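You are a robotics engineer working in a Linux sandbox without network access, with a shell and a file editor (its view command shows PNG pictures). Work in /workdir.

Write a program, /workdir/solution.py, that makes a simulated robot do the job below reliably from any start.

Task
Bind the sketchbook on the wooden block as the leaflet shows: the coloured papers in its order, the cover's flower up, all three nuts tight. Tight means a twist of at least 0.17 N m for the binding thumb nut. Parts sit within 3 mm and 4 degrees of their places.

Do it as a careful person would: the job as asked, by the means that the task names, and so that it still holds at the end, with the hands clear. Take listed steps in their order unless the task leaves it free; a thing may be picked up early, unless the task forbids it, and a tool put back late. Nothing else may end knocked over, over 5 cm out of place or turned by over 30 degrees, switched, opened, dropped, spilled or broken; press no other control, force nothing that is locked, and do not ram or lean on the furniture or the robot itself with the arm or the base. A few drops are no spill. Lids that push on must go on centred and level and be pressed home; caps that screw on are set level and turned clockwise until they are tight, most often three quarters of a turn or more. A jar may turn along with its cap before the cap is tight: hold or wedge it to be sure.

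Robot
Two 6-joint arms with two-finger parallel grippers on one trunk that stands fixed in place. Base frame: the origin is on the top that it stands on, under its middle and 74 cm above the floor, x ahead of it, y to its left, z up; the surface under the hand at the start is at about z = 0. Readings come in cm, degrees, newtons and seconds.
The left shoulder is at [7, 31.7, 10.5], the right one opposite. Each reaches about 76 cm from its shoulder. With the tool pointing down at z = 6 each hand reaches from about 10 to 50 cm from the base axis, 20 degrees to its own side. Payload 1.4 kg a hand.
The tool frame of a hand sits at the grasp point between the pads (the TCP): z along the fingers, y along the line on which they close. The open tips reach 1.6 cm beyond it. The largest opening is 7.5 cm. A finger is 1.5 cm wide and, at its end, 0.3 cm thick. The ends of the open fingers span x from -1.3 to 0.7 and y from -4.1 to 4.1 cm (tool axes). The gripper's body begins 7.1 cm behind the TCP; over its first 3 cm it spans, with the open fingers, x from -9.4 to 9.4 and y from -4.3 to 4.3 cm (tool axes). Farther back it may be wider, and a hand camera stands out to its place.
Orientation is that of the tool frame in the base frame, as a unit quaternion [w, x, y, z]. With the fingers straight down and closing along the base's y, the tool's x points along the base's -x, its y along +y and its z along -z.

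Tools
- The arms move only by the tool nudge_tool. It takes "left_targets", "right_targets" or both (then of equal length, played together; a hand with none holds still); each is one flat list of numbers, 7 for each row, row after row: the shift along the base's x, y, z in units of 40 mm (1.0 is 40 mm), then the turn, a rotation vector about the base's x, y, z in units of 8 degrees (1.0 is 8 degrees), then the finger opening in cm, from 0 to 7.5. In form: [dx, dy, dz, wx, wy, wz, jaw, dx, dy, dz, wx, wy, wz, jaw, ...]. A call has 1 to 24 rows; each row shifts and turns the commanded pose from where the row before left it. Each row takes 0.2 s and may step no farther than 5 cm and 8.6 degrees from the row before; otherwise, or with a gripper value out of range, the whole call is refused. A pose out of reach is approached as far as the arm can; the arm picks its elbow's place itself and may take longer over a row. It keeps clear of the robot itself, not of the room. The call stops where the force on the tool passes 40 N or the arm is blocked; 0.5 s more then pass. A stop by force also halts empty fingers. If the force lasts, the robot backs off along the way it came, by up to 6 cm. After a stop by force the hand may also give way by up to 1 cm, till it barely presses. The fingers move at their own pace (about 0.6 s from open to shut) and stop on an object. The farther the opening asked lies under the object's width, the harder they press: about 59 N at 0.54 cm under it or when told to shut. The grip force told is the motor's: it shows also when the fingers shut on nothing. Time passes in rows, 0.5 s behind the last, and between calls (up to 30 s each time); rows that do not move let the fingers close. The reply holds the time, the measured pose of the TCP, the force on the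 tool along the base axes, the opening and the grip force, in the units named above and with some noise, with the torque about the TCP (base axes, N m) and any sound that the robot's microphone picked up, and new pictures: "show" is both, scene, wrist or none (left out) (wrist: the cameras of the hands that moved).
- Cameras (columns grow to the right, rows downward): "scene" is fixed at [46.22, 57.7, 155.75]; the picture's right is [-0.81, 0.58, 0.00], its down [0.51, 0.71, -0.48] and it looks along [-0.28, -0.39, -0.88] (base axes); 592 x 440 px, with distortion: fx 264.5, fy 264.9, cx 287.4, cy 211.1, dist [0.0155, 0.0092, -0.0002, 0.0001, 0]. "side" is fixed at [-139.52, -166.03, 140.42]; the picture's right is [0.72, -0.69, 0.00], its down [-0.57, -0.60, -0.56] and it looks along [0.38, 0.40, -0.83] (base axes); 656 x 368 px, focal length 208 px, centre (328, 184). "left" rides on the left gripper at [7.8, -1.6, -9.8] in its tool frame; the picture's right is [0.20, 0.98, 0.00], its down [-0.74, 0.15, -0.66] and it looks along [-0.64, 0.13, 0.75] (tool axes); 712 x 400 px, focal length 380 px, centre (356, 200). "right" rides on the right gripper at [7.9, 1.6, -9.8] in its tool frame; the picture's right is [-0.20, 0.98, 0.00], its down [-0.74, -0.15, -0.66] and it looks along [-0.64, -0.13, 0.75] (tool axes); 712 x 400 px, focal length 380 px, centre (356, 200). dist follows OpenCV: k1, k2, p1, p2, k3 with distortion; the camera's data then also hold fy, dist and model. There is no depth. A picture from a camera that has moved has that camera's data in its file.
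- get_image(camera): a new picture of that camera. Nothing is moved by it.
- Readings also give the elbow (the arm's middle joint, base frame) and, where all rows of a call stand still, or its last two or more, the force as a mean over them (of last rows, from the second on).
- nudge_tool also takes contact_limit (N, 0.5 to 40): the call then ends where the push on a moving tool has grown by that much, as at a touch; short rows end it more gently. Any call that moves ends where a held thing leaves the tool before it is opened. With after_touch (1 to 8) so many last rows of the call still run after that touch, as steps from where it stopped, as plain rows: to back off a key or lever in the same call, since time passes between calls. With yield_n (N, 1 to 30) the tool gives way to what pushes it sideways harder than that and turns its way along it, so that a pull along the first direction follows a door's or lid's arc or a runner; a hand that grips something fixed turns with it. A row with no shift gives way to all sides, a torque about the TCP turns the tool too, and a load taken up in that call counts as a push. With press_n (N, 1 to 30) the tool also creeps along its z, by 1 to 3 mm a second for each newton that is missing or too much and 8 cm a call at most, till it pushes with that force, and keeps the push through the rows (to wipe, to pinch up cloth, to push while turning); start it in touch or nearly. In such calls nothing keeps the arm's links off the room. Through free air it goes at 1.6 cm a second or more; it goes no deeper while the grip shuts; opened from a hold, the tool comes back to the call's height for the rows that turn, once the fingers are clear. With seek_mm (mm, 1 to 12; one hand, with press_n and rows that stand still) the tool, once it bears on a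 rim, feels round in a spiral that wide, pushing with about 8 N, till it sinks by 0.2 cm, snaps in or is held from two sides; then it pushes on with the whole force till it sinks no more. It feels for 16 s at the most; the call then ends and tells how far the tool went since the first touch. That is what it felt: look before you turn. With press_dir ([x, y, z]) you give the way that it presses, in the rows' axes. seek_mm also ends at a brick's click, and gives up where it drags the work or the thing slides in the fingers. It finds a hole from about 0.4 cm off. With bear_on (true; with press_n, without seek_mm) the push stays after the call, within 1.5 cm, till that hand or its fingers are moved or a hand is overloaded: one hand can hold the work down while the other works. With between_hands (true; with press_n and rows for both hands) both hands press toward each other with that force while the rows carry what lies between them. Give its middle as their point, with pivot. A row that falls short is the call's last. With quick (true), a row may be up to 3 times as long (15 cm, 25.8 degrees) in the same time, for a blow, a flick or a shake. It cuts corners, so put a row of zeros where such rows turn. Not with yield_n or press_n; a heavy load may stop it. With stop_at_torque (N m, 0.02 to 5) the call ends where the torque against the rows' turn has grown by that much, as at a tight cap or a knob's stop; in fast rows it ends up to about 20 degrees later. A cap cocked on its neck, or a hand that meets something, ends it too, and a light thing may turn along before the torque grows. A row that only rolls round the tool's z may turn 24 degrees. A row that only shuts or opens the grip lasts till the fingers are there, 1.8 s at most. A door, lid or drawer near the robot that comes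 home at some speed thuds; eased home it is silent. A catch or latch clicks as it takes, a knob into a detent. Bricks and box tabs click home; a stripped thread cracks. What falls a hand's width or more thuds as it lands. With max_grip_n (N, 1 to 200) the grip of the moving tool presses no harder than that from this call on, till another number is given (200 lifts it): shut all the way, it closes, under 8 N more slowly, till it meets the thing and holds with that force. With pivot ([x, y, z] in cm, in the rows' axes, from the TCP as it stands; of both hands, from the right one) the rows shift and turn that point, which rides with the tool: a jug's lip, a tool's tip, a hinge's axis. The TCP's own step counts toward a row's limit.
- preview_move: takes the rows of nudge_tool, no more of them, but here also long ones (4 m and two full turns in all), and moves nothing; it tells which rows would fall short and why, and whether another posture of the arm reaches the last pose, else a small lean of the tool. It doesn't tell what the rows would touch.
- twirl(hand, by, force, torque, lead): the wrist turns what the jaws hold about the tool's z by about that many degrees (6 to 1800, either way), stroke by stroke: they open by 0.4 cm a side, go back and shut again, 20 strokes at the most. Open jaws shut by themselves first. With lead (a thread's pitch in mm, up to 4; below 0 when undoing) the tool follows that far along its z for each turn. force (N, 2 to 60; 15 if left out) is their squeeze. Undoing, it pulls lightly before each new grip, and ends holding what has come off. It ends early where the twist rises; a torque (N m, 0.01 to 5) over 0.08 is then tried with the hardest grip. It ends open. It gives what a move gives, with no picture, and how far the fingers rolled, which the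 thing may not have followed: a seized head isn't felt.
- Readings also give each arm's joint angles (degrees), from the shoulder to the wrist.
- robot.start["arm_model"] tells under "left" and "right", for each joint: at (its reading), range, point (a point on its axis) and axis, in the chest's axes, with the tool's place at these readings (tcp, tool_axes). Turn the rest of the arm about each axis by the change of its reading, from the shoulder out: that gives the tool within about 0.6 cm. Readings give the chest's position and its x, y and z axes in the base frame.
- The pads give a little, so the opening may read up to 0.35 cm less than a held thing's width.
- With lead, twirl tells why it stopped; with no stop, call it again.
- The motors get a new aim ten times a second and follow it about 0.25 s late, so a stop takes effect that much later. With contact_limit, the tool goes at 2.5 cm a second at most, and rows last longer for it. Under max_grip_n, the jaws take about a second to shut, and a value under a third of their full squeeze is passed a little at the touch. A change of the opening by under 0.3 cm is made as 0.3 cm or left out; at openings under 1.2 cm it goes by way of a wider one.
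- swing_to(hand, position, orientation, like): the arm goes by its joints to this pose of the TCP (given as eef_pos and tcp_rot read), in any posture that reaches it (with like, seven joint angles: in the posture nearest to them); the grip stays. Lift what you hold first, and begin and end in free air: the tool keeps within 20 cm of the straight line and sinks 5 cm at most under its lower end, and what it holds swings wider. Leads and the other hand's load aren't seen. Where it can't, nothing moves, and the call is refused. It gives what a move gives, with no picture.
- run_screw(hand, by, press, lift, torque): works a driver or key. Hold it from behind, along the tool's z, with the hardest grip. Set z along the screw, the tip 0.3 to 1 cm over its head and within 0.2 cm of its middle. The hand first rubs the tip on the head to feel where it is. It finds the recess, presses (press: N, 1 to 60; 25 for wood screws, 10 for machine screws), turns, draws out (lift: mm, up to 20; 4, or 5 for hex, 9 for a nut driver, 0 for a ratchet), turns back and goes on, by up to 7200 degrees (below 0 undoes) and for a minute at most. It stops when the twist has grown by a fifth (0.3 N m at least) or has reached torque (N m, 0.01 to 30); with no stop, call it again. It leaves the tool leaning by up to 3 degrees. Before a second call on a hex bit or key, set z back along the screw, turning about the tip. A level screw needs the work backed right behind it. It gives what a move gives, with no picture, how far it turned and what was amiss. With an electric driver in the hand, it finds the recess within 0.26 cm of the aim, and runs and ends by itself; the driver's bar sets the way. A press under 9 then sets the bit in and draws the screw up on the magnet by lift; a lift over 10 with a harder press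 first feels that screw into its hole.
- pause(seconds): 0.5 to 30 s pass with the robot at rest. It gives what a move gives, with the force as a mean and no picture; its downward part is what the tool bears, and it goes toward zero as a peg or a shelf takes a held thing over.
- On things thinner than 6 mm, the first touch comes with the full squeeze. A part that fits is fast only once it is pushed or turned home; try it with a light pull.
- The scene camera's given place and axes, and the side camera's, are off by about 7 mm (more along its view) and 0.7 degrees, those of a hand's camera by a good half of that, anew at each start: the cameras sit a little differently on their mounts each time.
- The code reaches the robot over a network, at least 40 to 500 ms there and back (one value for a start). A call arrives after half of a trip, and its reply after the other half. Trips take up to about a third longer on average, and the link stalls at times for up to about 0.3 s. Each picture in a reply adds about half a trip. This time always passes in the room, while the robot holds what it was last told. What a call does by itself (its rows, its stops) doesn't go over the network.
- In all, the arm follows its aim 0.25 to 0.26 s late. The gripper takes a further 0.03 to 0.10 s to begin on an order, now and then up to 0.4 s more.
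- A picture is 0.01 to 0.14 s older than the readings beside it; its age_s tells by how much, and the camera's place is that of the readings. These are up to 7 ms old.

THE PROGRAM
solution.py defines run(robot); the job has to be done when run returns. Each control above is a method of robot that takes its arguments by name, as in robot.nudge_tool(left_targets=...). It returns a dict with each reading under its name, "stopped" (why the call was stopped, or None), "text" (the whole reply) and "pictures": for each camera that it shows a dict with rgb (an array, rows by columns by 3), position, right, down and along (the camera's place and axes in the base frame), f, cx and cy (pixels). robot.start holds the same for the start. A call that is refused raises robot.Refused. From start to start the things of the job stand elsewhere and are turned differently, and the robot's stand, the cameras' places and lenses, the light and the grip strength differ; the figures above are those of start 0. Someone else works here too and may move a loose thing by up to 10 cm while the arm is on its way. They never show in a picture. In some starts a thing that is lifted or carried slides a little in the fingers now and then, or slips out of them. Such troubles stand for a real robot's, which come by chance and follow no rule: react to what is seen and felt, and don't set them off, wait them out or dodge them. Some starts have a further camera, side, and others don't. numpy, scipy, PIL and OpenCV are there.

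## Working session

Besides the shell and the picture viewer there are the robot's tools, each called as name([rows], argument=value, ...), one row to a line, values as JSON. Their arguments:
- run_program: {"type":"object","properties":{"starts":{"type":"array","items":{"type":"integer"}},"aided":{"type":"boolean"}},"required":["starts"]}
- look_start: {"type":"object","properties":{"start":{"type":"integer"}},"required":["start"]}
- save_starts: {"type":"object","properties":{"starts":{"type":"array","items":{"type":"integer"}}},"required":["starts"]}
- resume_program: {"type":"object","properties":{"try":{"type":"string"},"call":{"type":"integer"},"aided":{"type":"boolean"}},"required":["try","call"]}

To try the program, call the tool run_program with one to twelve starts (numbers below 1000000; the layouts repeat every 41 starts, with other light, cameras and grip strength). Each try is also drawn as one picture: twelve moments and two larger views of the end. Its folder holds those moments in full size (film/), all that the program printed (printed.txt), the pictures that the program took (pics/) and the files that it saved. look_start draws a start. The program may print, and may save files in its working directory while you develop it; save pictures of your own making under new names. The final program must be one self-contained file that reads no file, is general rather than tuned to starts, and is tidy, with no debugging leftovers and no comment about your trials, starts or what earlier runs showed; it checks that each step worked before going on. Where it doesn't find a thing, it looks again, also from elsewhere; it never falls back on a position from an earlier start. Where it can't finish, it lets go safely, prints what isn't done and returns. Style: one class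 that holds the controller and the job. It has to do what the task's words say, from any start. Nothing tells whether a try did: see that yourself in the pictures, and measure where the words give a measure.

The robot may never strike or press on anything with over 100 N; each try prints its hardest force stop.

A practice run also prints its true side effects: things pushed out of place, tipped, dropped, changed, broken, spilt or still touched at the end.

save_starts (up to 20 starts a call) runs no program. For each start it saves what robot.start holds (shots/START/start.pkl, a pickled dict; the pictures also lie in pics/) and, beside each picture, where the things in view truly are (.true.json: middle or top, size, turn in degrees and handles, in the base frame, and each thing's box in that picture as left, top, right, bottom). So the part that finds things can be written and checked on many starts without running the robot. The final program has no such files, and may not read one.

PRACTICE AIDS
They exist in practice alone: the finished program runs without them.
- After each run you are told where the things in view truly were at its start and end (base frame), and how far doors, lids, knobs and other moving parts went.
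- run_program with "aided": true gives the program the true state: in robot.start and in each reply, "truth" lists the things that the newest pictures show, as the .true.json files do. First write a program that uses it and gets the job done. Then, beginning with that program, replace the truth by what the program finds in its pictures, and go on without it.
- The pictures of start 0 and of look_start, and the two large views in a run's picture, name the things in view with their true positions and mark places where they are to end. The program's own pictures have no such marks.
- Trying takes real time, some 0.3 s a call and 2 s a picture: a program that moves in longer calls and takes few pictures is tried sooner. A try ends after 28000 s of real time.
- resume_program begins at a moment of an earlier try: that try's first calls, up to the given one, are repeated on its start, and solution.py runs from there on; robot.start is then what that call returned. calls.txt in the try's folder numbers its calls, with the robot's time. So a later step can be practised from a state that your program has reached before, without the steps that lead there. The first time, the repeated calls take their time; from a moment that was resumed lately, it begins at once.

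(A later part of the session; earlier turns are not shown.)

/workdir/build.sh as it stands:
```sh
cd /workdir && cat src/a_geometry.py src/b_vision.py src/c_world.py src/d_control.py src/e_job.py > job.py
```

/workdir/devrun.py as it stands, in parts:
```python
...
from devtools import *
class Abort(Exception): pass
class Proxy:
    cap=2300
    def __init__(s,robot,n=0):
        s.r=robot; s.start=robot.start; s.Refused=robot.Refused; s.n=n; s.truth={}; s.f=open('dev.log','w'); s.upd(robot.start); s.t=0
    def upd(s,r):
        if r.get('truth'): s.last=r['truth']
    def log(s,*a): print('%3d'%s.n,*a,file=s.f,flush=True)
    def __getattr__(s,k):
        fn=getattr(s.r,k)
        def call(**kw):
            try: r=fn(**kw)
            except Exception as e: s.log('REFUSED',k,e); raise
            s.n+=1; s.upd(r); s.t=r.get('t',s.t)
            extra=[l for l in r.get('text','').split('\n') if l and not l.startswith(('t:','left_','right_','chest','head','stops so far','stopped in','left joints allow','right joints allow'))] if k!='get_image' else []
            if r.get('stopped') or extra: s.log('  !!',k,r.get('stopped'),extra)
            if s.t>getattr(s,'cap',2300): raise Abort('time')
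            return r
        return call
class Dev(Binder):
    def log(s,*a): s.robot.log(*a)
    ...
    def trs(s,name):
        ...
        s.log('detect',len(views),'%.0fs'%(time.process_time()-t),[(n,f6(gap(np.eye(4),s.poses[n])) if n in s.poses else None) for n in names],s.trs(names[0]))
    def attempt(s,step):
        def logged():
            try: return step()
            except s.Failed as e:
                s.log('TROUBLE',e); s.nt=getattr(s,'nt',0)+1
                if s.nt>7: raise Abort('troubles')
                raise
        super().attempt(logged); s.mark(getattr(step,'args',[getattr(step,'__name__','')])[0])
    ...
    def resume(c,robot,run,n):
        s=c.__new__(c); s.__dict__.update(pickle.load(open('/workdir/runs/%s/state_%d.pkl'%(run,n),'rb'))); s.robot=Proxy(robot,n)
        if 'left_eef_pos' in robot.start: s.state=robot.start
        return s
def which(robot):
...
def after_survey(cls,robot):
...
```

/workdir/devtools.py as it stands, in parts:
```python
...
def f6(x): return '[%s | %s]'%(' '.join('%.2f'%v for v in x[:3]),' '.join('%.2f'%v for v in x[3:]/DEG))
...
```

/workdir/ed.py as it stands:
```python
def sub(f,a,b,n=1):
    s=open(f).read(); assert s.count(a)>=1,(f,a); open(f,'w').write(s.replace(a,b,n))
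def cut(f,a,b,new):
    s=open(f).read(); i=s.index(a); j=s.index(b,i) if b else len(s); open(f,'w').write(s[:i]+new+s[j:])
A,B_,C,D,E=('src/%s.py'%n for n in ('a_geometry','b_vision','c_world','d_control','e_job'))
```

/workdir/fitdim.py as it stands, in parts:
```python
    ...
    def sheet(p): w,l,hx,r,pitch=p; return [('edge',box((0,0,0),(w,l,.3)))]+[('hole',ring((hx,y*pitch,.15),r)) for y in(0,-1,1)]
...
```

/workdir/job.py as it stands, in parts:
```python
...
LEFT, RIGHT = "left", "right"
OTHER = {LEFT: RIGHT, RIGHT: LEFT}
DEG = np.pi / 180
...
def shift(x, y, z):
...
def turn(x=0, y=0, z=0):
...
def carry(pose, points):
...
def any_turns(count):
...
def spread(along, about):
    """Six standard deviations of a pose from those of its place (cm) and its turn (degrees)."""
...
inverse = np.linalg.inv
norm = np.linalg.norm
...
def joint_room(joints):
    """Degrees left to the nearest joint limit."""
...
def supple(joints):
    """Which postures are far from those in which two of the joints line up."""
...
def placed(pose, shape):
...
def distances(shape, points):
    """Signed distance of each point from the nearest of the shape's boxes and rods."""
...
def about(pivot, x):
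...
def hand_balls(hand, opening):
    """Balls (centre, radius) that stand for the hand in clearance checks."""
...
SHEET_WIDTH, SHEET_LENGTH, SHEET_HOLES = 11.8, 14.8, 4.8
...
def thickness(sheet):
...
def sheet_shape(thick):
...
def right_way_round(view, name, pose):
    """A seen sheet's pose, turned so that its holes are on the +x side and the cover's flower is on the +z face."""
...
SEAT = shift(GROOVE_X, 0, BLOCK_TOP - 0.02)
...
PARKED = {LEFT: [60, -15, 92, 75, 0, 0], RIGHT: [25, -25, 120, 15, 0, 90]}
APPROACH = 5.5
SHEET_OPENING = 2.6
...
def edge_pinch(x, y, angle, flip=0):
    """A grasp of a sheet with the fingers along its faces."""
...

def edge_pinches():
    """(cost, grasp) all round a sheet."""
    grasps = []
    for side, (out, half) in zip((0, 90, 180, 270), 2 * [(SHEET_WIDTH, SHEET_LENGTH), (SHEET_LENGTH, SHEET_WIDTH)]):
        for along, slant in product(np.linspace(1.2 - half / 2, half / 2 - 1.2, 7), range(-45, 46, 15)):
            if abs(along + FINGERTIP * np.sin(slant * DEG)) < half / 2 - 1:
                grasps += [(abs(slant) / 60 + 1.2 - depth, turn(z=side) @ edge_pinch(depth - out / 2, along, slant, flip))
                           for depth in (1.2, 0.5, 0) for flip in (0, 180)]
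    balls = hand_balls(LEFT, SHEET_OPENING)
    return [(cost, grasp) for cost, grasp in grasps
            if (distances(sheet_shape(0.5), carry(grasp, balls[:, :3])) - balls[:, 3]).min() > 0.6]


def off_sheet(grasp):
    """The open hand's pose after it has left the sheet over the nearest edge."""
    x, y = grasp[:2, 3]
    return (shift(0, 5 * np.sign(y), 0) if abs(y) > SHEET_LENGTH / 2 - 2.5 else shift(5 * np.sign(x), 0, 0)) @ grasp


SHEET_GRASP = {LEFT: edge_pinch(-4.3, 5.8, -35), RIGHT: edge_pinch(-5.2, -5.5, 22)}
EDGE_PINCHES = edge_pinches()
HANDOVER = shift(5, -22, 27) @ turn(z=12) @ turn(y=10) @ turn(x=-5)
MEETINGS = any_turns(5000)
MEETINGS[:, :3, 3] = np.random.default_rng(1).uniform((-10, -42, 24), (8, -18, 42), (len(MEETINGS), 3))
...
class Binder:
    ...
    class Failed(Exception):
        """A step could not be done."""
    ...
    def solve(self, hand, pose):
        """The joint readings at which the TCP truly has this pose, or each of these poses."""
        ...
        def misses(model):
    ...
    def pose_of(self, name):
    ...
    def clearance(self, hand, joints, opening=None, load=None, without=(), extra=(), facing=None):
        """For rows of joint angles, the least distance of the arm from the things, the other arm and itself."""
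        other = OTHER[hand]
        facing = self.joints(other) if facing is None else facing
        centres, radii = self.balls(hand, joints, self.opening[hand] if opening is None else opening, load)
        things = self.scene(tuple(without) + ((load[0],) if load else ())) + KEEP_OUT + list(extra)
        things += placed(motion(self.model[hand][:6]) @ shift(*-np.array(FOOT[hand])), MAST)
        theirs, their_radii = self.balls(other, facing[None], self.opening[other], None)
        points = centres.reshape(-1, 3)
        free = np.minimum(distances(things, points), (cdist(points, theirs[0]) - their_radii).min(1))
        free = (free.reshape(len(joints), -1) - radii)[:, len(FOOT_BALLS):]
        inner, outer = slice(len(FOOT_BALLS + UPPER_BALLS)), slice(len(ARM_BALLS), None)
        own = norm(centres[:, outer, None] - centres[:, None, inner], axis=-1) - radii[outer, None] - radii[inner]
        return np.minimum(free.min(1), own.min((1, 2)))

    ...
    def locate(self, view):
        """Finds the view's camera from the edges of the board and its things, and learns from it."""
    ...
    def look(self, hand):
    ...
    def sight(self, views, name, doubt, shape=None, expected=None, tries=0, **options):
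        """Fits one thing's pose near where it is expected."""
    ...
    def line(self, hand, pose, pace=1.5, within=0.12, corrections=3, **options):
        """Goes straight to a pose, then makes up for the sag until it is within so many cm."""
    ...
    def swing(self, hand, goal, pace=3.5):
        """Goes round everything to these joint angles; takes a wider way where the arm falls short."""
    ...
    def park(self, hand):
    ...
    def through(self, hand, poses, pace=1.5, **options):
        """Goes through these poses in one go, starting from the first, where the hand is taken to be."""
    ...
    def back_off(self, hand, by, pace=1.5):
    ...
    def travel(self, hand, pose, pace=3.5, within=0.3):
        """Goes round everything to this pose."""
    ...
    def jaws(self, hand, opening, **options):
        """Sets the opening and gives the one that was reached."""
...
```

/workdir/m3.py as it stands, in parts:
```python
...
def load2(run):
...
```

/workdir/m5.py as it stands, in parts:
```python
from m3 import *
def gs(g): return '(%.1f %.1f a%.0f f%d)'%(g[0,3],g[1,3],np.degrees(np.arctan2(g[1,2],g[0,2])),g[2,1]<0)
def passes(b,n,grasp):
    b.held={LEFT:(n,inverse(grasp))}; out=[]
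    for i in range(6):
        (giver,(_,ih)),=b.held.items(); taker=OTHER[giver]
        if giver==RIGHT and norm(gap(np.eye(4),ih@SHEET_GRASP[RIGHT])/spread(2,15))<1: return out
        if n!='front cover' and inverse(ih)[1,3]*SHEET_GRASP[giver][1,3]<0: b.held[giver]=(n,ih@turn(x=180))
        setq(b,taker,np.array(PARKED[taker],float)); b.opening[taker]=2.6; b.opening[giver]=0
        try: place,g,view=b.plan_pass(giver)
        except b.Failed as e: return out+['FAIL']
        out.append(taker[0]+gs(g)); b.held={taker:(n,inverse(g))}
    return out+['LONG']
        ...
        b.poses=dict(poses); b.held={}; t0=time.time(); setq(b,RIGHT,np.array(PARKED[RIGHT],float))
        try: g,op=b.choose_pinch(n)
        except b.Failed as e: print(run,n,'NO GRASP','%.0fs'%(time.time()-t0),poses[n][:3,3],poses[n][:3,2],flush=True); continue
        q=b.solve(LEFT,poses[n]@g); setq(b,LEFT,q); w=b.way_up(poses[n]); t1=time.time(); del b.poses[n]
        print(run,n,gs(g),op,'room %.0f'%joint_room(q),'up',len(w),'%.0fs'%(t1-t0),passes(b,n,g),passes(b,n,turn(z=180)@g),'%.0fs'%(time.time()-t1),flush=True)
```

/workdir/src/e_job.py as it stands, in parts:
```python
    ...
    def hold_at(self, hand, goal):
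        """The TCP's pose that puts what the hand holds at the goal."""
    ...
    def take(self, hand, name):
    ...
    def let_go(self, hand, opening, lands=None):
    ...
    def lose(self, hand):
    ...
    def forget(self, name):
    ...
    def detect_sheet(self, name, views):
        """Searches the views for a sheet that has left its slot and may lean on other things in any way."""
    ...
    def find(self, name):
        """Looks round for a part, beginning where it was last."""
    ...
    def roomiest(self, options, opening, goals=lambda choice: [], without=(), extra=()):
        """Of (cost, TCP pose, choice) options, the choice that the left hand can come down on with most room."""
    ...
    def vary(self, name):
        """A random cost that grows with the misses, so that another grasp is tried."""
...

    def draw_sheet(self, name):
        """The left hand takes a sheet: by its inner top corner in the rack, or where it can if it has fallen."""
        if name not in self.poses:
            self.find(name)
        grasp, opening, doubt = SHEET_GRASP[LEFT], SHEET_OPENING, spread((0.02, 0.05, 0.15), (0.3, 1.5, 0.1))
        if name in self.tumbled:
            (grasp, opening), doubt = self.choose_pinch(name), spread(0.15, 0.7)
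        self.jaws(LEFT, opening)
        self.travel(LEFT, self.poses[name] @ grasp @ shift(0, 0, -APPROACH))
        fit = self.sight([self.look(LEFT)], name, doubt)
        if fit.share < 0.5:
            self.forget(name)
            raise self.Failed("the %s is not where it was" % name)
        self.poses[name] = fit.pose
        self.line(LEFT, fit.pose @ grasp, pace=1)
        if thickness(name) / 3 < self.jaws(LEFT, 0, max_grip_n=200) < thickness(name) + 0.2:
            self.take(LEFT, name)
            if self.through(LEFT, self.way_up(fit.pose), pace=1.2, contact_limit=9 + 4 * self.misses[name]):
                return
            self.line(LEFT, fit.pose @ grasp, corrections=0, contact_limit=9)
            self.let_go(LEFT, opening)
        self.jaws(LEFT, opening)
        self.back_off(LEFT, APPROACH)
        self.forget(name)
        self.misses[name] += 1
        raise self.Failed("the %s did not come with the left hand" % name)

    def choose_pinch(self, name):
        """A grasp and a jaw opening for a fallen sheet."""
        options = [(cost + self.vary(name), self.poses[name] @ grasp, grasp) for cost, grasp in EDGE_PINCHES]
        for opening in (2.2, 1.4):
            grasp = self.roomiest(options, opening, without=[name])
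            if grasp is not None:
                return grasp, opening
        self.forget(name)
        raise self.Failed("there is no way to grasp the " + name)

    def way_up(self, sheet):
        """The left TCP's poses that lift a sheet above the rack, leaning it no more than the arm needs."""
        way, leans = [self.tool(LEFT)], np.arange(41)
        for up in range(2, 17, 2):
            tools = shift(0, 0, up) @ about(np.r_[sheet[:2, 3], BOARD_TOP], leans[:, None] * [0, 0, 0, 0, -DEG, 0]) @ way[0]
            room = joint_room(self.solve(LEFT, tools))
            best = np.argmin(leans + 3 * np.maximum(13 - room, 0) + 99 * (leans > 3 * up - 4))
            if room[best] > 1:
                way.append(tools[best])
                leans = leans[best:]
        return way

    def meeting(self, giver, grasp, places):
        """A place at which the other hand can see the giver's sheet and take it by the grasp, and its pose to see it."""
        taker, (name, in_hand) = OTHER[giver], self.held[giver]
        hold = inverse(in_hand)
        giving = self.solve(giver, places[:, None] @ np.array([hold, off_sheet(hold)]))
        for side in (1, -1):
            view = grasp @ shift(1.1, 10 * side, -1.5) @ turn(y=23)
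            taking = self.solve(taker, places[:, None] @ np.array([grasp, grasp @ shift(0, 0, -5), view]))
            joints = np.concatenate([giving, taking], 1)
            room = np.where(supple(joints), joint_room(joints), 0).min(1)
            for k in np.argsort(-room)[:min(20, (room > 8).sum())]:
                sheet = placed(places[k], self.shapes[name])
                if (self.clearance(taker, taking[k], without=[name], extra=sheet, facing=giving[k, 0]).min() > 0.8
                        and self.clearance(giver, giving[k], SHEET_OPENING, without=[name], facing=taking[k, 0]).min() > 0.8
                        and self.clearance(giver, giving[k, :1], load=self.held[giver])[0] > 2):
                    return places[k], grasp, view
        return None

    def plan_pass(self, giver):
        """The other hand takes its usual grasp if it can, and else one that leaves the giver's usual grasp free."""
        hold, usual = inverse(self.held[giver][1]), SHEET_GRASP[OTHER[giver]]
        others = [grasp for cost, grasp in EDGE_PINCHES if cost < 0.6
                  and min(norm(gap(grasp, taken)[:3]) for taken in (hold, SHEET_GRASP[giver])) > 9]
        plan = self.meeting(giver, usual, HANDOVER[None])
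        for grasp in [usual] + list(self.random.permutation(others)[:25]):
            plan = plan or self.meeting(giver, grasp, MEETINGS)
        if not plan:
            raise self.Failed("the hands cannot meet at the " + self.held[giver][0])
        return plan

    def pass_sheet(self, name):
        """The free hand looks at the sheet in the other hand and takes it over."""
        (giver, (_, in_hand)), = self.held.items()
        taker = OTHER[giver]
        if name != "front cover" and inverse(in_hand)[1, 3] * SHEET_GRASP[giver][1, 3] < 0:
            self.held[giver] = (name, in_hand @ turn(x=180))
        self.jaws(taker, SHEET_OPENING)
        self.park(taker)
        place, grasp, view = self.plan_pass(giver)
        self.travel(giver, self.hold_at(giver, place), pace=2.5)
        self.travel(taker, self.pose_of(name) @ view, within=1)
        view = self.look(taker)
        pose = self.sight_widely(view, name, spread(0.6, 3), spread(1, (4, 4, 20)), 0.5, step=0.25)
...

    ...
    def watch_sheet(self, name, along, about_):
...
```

```bash
cd /workdir; cat > e6.py <<'E'
from ed import *
cut(C,'def edge_pinches():','def off_sheet(','''def edge_pinches():
    """(cost, grasp, how deep its TCP lies in the sheet) all round a sheet."""
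    pinches, balls = [], hand_balls(LEFT, SHEET_OPENING)
    for side, (out, across) in zip((0, 90, 180, 270), 2 * [(SHEET_WIDTH, SHEET_LENGTH), (SHEET_LENGTH, SHEET_WIDTH)]):
        for along, slant, depth, flip in product(np.linspace(0.4 - across / 2, across / 2 - 0.4, 9), range(-45, 46, 15),
                                                 (1.3, 0.5, -0.3), (0, 180)):
            grasp = turn(z=side) @ edge_pinch(-out / 2, along, slant, flip) @ shift(0, 0, depth)
            if (abs(along + (depth + 1) * np.sin(slant * DEG)) < across / 2 - 0.8
                    and (distances(sheet_shape(0.5), carry(grasp, balls[:, :3])) - balls[:, 3]).min() > 0.6):
                pinches.append((abs(slant) / 90 + (1.3 - depth) / 2, grasp, depth))
    return pinches


def scoop(pose, grasp, depth, pitch, leeway):
    """For a hand that points down more steeply than a sheet lies: the grasp that puts its lower finger under the
    edge, and the sheet's pose once that edge is raised until the sheet lies along the fingers."""
    up = np.sign((pose @ grasp)[2, 1]) * np.sign(pitch)
    entry = grasp @ shift(0, 0, -depth) @ turn(x=up * pitch) @ shift(0, up * leeway, depth)
    far = np.sign(grasp[:3, 2].round(2)) * [SHEET_WIDTH / 2, SHEET_LENGTH / 2, 0]
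    return entry, about(far, np.r_[0, 0, 0, up * pitch * DEG * grasp[:3, 0]])


''')
sub(E,'for cost, grasp in EDGE_PINCHES if cost < 0.6','for cost, grasp, _ in EDGE_PINCHES if cost < 0.35')
cut(E,'    def draw_sheet(','    def way_up(','''    def draw_sheet(self, name):
        """The left hand takes a sheet: by its inner top corner in the rack, or where it can if it has fallen."""
        if name not in self.poses:
            self.find(name)
        grasp = entry = SHEET_GRASP[LEFT]
        opening, rise, doubt = SHEET_OPENING, np.eye(4), spread((0.02, 0.05, 0.15), (0.3, 1.5, 0.1))
        if name in self.tumbled:
            (opening, grasp, entry, rise), doubt = self.choose_pinch(name), spread(0.15, 0.7)
        self.jaws(LEFT, opening)
        self.travel(LEFT, self.poses[name] @ entry @ shift(0, 0, -APPROACH))
        for back in (3.3, 0) if name in self.tumbled else (0,):
            fit = self.sight([self.look(LEFT)], name, doubt)
            if fit.share < 0.5:
                self.forget(name)
                raise self.Failed("the %s is not where it was" % name)
            self.poses[name] = fit.pose
            self.line(LEFT, fit.pose @ entry @ shift(0, 0, -back), pace=1)
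        if not np.allclose(entry, grasp):
            self.poses[name] = fit.pose @ rise
            self.line(LEFT, self.poses[name] @ grasp, pace=0.4, corrections=0)
        if thickness(name) / 3 < self.jaws(LEFT, 0, max_grip_n=200) < 1:
            self.take(LEFT, name)
            way = self.way_up(self.pose_of(name))
            if self.through(LEFT, way, pace=1.2, contact_limit=9 + 4 * self.misses[name]):
                return
            self.line(LEFT, way[0], corrections=0, contact_limit=9)
            self.let_go(LEFT, opening)
        self.jaws(LEFT, opening)
        self.back_off(LEFT, APPROACH)
        self.forget(name)
        self.misses[name] += 1
        raise self.Failed("the %s did not come with the left hand" % name)

    def choose_pinch(self, name):
        """For a fallen sheet: a jaw opening, a grasp, the way into it and how the sheet rises meanwhile."""
        pose = self.poses[name]
        for opening, pitches in ((2.2, (0,)), (1.4, (0,)), (SHEET_OPENING, (12, 20, 28, 36))):
            options = []
            for (cost, grasp, depth), pitch in product(EDGE_PINCHES, pitches):
                entry, rise = scoop(pose, grasp, depth, pitch, (opening - thickness(name)) / 2 - 0.25)
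                options.append((cost + pitch / 20 + self.vary(name), pose @ entry, (opening, grasp, entry, rise)))
            choice = self.roomiest(options, opening, lambda choice: [pose @ choice[3] @ choice[1]], without=[name])
            if choice:
                return choice
        self.forget(name)
        raise self.Failed("there is no way to grasp the " + name)

''')
E
python3 e6.py; sh build.sh; python3 - <<'E'
import sys; sys.argv=['',0]
from m3 import *
print(len(EDGE_PINCHES))
run='020_start85'; b,vs,D=load2(run)
for n,P0 in D:
    def rem(v): l=carry(inverse(v.camera),P0[:3,3]*[1,1,0]); return norm(l[:2]*[1,1.8])/max(l[2],1)
    b.detect_sheet(n,sorted(vs,key=rem)[:5])
print(all(n in b.poses for n,_ in D)); pickle.dump((b.poses,[n for n,_ in D]),open('runs/%s/found.pkl'%run,'wb'))
E
sed -i 's/try: g,op=b.choose_pinch(n)/try: op,g,en,ri=b.choose_pinch(n)/; s/q=b.solve(LEFT,poses\[n\]@g); setq(b,LEFT,q); w=b.way_up(poses\[n\])/fr=b.clearance(LEFT,b.solve(LEFT,[poses[n]@en]),op,without=[n])[0]; q=b.solve(LEFT,poses[n]@ri@g); setq(b,LEFT,q); w=b.way_up(poses[n]@ri)/; s/gs(g),op,/gs(g),op,"pitch %.0f free %.2f"%(norm(gap(g,en)[3:])\/DEG,fr),q.round(),/; s/,passes(b,n,g),passes(b,n,turn(z=180)@g)/,len(passes(b,n,g)),len(passes(b,n,turn(z=180)@g))/' m5.py
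(python3 m5.py 0 > o0.txt 2>&1 &  python3 m5.py 1 > o1.txt 2>&1; wait); cat o0.txt o1.txt | cut -c10-
```

```text
1184
True
82 green paper (-3.5 -6.3 a60 f1) 2.6 pitch 12 free 0.54 [ -1.   5. 131.  11.  76. -24.] room 12 up 9 1s 1 7 4s
82 brown paper (-3.5 6.3 a-60 f1) 2.2 pitch 0 free 0.13 [  3.  28. 104.  53. -60. -86.] room 28 up 9 1s 1 3 2s
84 green paper (-4.6 3.5 a0 f1) 2.2 pitch 0 free 0.55 [ 39. -20. 132.  15.  16. -57.] room 43 up 9 0s 3 3 2s
84 blue paper (-2.9 6.9 a-105 f0) 2.6 pitch 36 free 0.17 [-10.   6. 114.  71. -53.  29.] room 17 up 9 5s 1 1 1s
87 green paper NO GRASP 7s [-13.6   10.98   1.13] [ 0.01 -0.    1.  ]
87 blue paper (4.6 -1.4 a165 f1) 2.2 pitch 0 free 1.22 [ -23.    5.  106.   63.  -15. -105.] room 13 up 9 0s 5 3 3s
89 front cover (0.7 6.3 a-60 f0) 2.6 pitch 28 free 0.24 [ 22.   7. 118.  44.  53. -13.] room 35 up 9 2s 1 1 0s
89 blue paper (-2.4 -6.1 a75 f0) 2.6 pitch 20 free 0.17 [ -8.  -8. 157. -25. -62. -44.] room 18 up 9 1s 1 3 1s
91 green paper (4.6 -1.8 a180 f0) 2.2 pitch 0 free 0.84 [ 42. -17. 134.  14.  -2. -53.] room 41 up 9 0s 3 7 6s
91 yellow paper (-4.6 6.7 a-15 f1) 2.6 pitch 28 free 0.31 [ -7.   3. 117.  23.  -2. -98.] room 20 up 9 8s 1 3 2s
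83 green paper (-3.5 6.3 a-60 f0) 2.2 pitch 0 free 0.86 [ 17.  10. 111.  33.  56. -59.] room 32 up 9 0s 1 3 1s
83 yellow paper NO GRASP 7s [  7.1  -19.36   3.49] [0.01 0.24 0.97]
85 green paper (-5.2 -6.1 a75 f1) 2.6 pitch 12 free 0.52 [ 14.   9. 111.  17.  66. -18.] room 22 up 9 1s 1 3 1s
85 back cover (-4.6 5.2 a0 f0) 2.2 pitch 0 free 0.60 [-44.   1. 103.  59.  15.  46.] room 29 up 9 0s 3 3 2s
88 green paper (-4.6 3.5 a0 f0) 2.2 pitch 0 free 1.59 [ 37.  -9. 121.  33.   7. -60.] room 54 up 9 0s 5 3 7s
88 back cover (-1.7 6.1 a-105 f1) 2.6 pitch 12 free 1.15 [  5.  13. 119.  45. -76.  53.] room 12 up 9 1s 3 1 3s
90 green paper (4.6 -3.5 a180 f0) 2.2 pitch 0 free 1.59 [ 36. -11. 122.  33.   8. -55.] room 53 up 9 0s 3 3 1s
90 yellow paper (-4.6 -5.2 a0 f1) 2.2 pitch 0 free 0.98 [-23.   1. 107.  42.  -4.  70.] room 46 up 9 0s 7 7 12s
93 front cover (4.6 -5.3 a180 f1) 2.2 pitch 0 free 1.20 [ 91.  30. 116.  14. -77. -17.] room 11 up 9 0s 1 3 2s
93 brown paper (-4.6 -3.5 a0 f0) 2.2 pitch 0 free 0.57 [-47.  11.  93.  53.  14.  48.] room 35 up 9 0s 3 3 2s
```

```bash
cd /workdir; cat > e7.py <<'E'
from ed import *
cut(E,'    def meeting(','    def pass_sheet(','''    def meeting(self, name, giver, hold, grasp, places=MEETINGS):
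        """A place at which the other hand can see a held sheet and take it by the grasp, and its pose for seeing it."""
        taker = OTHER[giver]
        ours, theirs = hand_balls(giver, SHEET_OPENING), hand_balls(taker, SHEET_OPENING)
        if (cdist(carry(hold, ours[:, :3]), carry(grasp, theirs[:, :3])) - ours[:, 3:] - theirs[:, 3]).min() < 0.8:
            return None
        giving = self.solve(giver, places[:, None] @ np.array([hold, off_sheet(hold)]))
        within_reach = joint_room(giving).min(1) > 8
        places, giving = places[within_reach], giving[within_reach]
        for side in (1, -1) if len(places) else ():
            view = grasp @ shift(1.1, 10 * side, -1.5) @ turn(y=23)
            taking = self.solve(taker, places[:, None] @ np.array([grasp, grasp @ shift(0, 0, -5), view]))
            joints = np.concatenate([giving, taking], 1)
            room = np.where(supple(joints), joint_room(joints), 0).min(1)
            for k in np.argsort(-room)[:min(20, (room > 8).sum())]:
                sheet = placed(places[k], self.shapes[name])
                if (self.clearance(taker, taking[k], SHEET_OPENING, None, [name], sheet, giving[k, 0]).min() > 0.8
                        and self.clearance(giver, giving[k], SHEET_OPENING, None, [name], (), taking[k, 0]).min() > 0.8
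                        and self.clearance(giver, giving[k, :1], 0, (name, inverse(hold)), facing=PARKED[taker]) > 2):
                    return places[k], grasp, view
        return None

    def plan_pass(self, name, giver):
        """The other hand takes its usual grasp if it can, and else one from which the giver can take its own."""
        taker, hold = OTHER[giver], inverse(self.held[giver][1])
        plan = (self.meeting(name, giver, hold, SHEET_GRASP[taker], HANDOVER[None])
                or self.meeting(name, giver, hold, SHEET_GRASP[taker]))
        if plan:
            return plan
        for grasp in self.random.permutation([grasp for cost, grasp, _ in EDGE_PINCHES if cost < 0.35])[:120]:
            option = self.meeting(name, giver, hold, grasp)
            if option and self.meeting(name, taker, grasp, SHEET_GRASP[giver]):
                return option
            plan = plan or option
        if not plan:
            raise self.Failed("the hands cannot meet at the " + name)
        return plan

''')
sub(E,'self.plan_pass(giver)','self.plan_pass(name, giver)')
sub(D,'facing = self.joints(other) if facing is None else facing','facing = self.joints(other) if facing is None else np.array(facing, float)')
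sub(C,'MEETINGS = any_turns(5000)','MEETINGS = any_turns(12000)')
E
python3 e7.py; sh build.sh; sed -i 's/b.plan_pass(giver)/b.plan_pass(n,giver)/' m5.py
cat > m6.py <<'E'
from m5 import *
rng=np.random.default_rng(int(sys.argv[1]))
for run in RUNS[int(sys.argv[1])::2]:
    b,vs,D=load2(run); b.poses['bar']=SEAT
    for i in range(5):
        n=('front cover','blue paper')[i%2]; b.poses.pop(n,None); g=EDGE_PINCHES[rng.integers(len(EDGE_PINCHES))][1]; t=time.time(); p=passes(b,n,g); print(n[0],gs(g),len(p),p[-1] if len(p[-1])<5 else '','%.0fs'%(time.time()-t),end=' | ')
    print(flush=True)
E
(python3 m6.py 0 > o0.txt 2>&1 &  python3 m6.py 1 > o1.txt 2>&1; wait); cat o0.txt o1.txt
```

```text
f (-1.5 7.7 a-60 f1) 1  0s | b (5.0 -0.9 a-135 f1) 1  0s | f (4.8 5.9 a150 f0) 1  0s | b (4.1 -6.9 a90 f0) 3  4s | f (2.4 -6.1 a105 f1) 1  0s | 
f (-6.1 -5.5 a45 f1) 3  18s | b (-6.1 -1.5 a-45 f0) 3  6s | f (-4.6 -5.6 a-15 f0) 3  2s | b (-5.0 2.6 a-45 f0) 1  0s | f (-2.1 6.3 a-60 f1) 1  0s | 
f (5.5 -1.5 a150 f1) 1  0s | b (1.7 6.1 a-75 f0) 1  0s | f (5.5 6.7 a-150 f0) 3  1s | b (6.1 2.0 a-135 f1) 3  1s | f (3.8 6.1 a-105 f0) 3  1s | 
f (5.4 -5.4 a-165 f0) 3  1s | b (4.8 -0.7 a-150 f0) 1  0s | f (4.8 4.1 a150 f0) 1  0s | b (4.6 3.2 a-165 f1) 3  1s | f (2.9 7.7 a-120 f0) 3  1s | 
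f (4.2 -7.7 a105 f1) 1  0s | b (-2.9 7.7 a-60 f0) 1  0s | f (6.2 -1.6 a-150 f1) 3  2s | b (-4.8 -6.3 a30 f1) 1  0s | f (-1.0 -7.0 a45 f0) 3  5s | 
f (-4.0 -6.9 a75 f1) 3  4s | b (4.8 5.9 a150 f0) 1  0s | f (-5.1 7.0 a-45 f0) 1  0s | b (2.7 7.7 a-75 f0) 1  0s | f (-6.2 -5.4 a30 f0) 3  12s | 
f (-5.5 1.4 a-45 f1) 1  0s | b (-1.7 7.0 a-135 f0) 3  3s | f (2.9 6.9 a-75 f0) 1  0s | b (5.2 -6.1 a105 f1) 3  1s | f (2.1 -6.3 a120 f0) 1  0s | 
f (-0.1 6.9 a-105 f0) 3  3s | b (-1.7 -7.0 a135 f0) 3  1s | f (3.8 -6.1 a105 f0) 1  0s | b (-2.0 6.3 a-120 f1) 3  2s | f (5.7 -7.6 a135 f0) 1  0s | 
f (-1.4 -6.9 a90 f0) 3  1s | b (5.5 -1.4 a135 f1) 3  2s | f (4.6 3.8 a165 f1) 1  0s | b (-6.2 -1.7 a-15 f0) 3  10s | f (-4.6 -4.9 a15 f1) 3  1s | 
f (0.2 7.7 a-120 f0) 3  1s | b (-4.6 6.5 a-45 f0) 1  0s | f (-1.4 6.9 a-90 f0) 1  0s | b (5.5 4.9 a-135 f0) 3  2s | f (-1.8 6.5 a-45 f0) 1  0s | 
```

```bash
cd /workdir; cat > m7.py <<'E'
from m3 import *
b,vs,D=load2('020_start92'); b.random=np.random.default_rng(0)
for v in vs[:6]:
    b.trim[LEFT]=np.eye(4); m=b.model[LEFT][:6].copy(); t=time.time(); f=b.locate(v); print('%.2f %d'%(f.share,f.matched),v.located,f6(b.model[LEFT][:6]-m),'%.1fs'%(time.time()-t))
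E
python3 m7.py; cat runs/019_*/dev.log | grep locate | awk '$4<0.75{print $3,$4,$5}' | sort -k2 | awk '{printf "%s/%s ",$2,$3}' | cut -c1-900; echo; cat runs/019_*/dev.log | grep -c locate
```

```text
0.87 987 True [2.86 -2.36 -0.01 | -0.00 -0.09 2.74] 1.6s
0.89 1046 True [0.00 -0.00 -0.02 | 0.00 0.00 0.00] 0.1s
0.77 1044 True [-0.01 -0.00 0.02 | 0.00 -0.01 0.01] 0.1s
0.87 692 True [-0.01 -0.01 0.01 | 0.01 -0.00 0.04] 0.1s
0.84 518 True [-0.01 -0.00 0.04 | -0.01 0.00 0.00] 0.1s
0.91 261 True [-0.01 -0.01 0.01 | -0.01 0.01 0.01] 0.1s
0.53/174 0.56/330 0.57/338 0.59/347 0.60/200 0.62/244 0.63/197 0.63/268 0.65/269 0.68/290 0.68/296 0.68/334 0.68/402 0.69/201 0.69/236 0.69/412 0.69/422 0.69/433 0.70/250 0.70/322 0.70/427 0.70/436 0.71/350 0.71/440 0.72/241 0.72/459 0.73/245 0.73/362 0.73/391 0.73/441 0.73/557 0.73/72 0.74/143 0.74/223 0.74/226 0.74/262 0.74/267 0.74/269 0.74/342 0.74/432 0.74/434 0.74/442 0.74/459 0.74/472 0.74/475 0.74/501 0.74/73 

909
```

```bash
cd /workdir; python3 - <<'E'
from ed import *
sub('devrun.py','''s.robot=Proxy(robot,n)
''','''s.robot=Proxy(robot,n)
        for k,x in (('misses',Counter()),('tumbled',set())): s.__dict__.setdefault(k,x)
''')
sub('devrun.py','''    def attempt(s,step):''','''    def detect_sheet(s,name,views):
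        s.quiet=1; t=time.process_time(); super().detect_sheet(name,views); s.quiet=0
        s.log('detect',name,len(views),'%.0fs'%(time.process_time()-t),f6(gap(np.eye(4),s.poses[name])) if name in s.poses else None,s.trs(name))
    def choose_pinch(s,name):
        r=super().choose_pinch(name); s.log('PINCH',r[0],gs(r[1]),'pitch %.0f'%(norm(gap(r[1],r[2])[3:])/DEG)); return r
    def plan_pass(s,name,giver):
        r=super().plan_pass(name,giver); s.log('PASS',giver,gs(inverse(s.held[giver][1])),'to',gs(r[1]),'at',f6(gap(np.eye(4),r[0]))); return r
    def follow_board(s,*a):
        r=super().follow_board(*a); r and s.log('BOARD MOVED'); return r
    def attempt(s,step):''')
sub('devrun.py','class Abort(',"def gs(g): return '(%.1f %.1f a%.0f f%d)'%(g[0,3],g[1,3],np.degrees(np.arctan2(g[1,2],g[0,2])),g[2,1]<0)\nclass Abort(")
sub('devrun.py','cap=2300','cap=2800')
E
ls runs/019_start84/views | head -4; python3 - <<'E'
import os
for r in ('019_start84','020_start85'):
    vs=sorted(int(f[:4]) for f in os.listdir('/workdir/runs/%s/views'%r)); ps=sorted(int(f.split('_')[0]) for f in os.listdir('/workdir/runs/%s/pics'%r) if f.endswith('png'))
    print(vs[:8],vs[-3:],ps[4:12],ps[-3:])
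E
cat > solution.py <<'E'
import sys; sys.path.insert(0,'/workdir')
from devrun import *
class A(Dev):
    cut=None
    def drop(s,h,tag):
        name=s.held[h][0]; s.log('DROP',name,tag,f6(gap(np.eye(4),s.pose_of(name)))); s.lose(h); s.jaws(h,thickness(name)+.5); s.robot.pause(seconds=1); s.jaws(h,3)
    def through(s,h,P,pace=1.5,**k):
        if s.cut is None: return super().through(h,P,pace,**k)
        c,s.cut=s.cut,None
        super().through(h,P[:int(c)+1],pace,**k)
        if c>8:
            q=s.joints(h); s.swing(h,q+(s.solve(h,s.hold_at(h,HANDOVER))-q)*(c-8)*.25)
        s.drop(h,'%.1f'%c); raise s.Failed('test drop')
def run(robot):
    s=after_survey(A,robot); rng=np.random.default_rng(s.start+100)
    n=ORDER[[7,0,1,2,3,4,5,6,7,6,5,4][s.start-82]]
    try:
        s.cut=rng.uniform(3,10)
        for k in range(2):
            t=s.robot.t; s.attempt(partial(s.fetch_sheet,n)); s.park(LEFT)
            s.travel(RIGHT,s.hold_at(RIGHT,shift(-2,0,16)),pace=2.5); s.travel(LEFT,WATCH@inverse(MOUNT[LEFT])); s.jaws(LEFT,WIDEST); v=s.look(LEFT)
            P=s.watch_sheet(n,.6,3); print(n,'fetched in %.0fs'%(s.robot.t-t),'way round',np.allclose(right_way_round(v,n,P),P),s.trs(n))
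            if k==0: s.park(LEFT); s.travel(RIGHT,s.hold_at(RIGHT,shift(*rng.uniform([-8,-10,-8],[0,12,-3]))@HANDOVER),pace=2.5); s.drop(RIGHT,'R')
    except Exception as e: print(n,'FAILED',repr(e)); isinstance(e,s.Failed) or traceback.print_exc(limit=-3,file=sys.stdout)
    print('t',s.robot.t)
E
```

```text
0003.pkl
0005.pkl
0007.pkl
0009.pkl
[3, 5, 7, 9, 11, 13, 15, 17] [878, 882, 987] [4, 6, 9, 11, 14, 16, 19, 21] [1045, 1047, 1049]
[8, 20, 32, 34, 36, 38, 40, 42] [50, 52, 54] [6, 10, 25, 40, 42, 45, 47, 49] [62, 64, 67]
```

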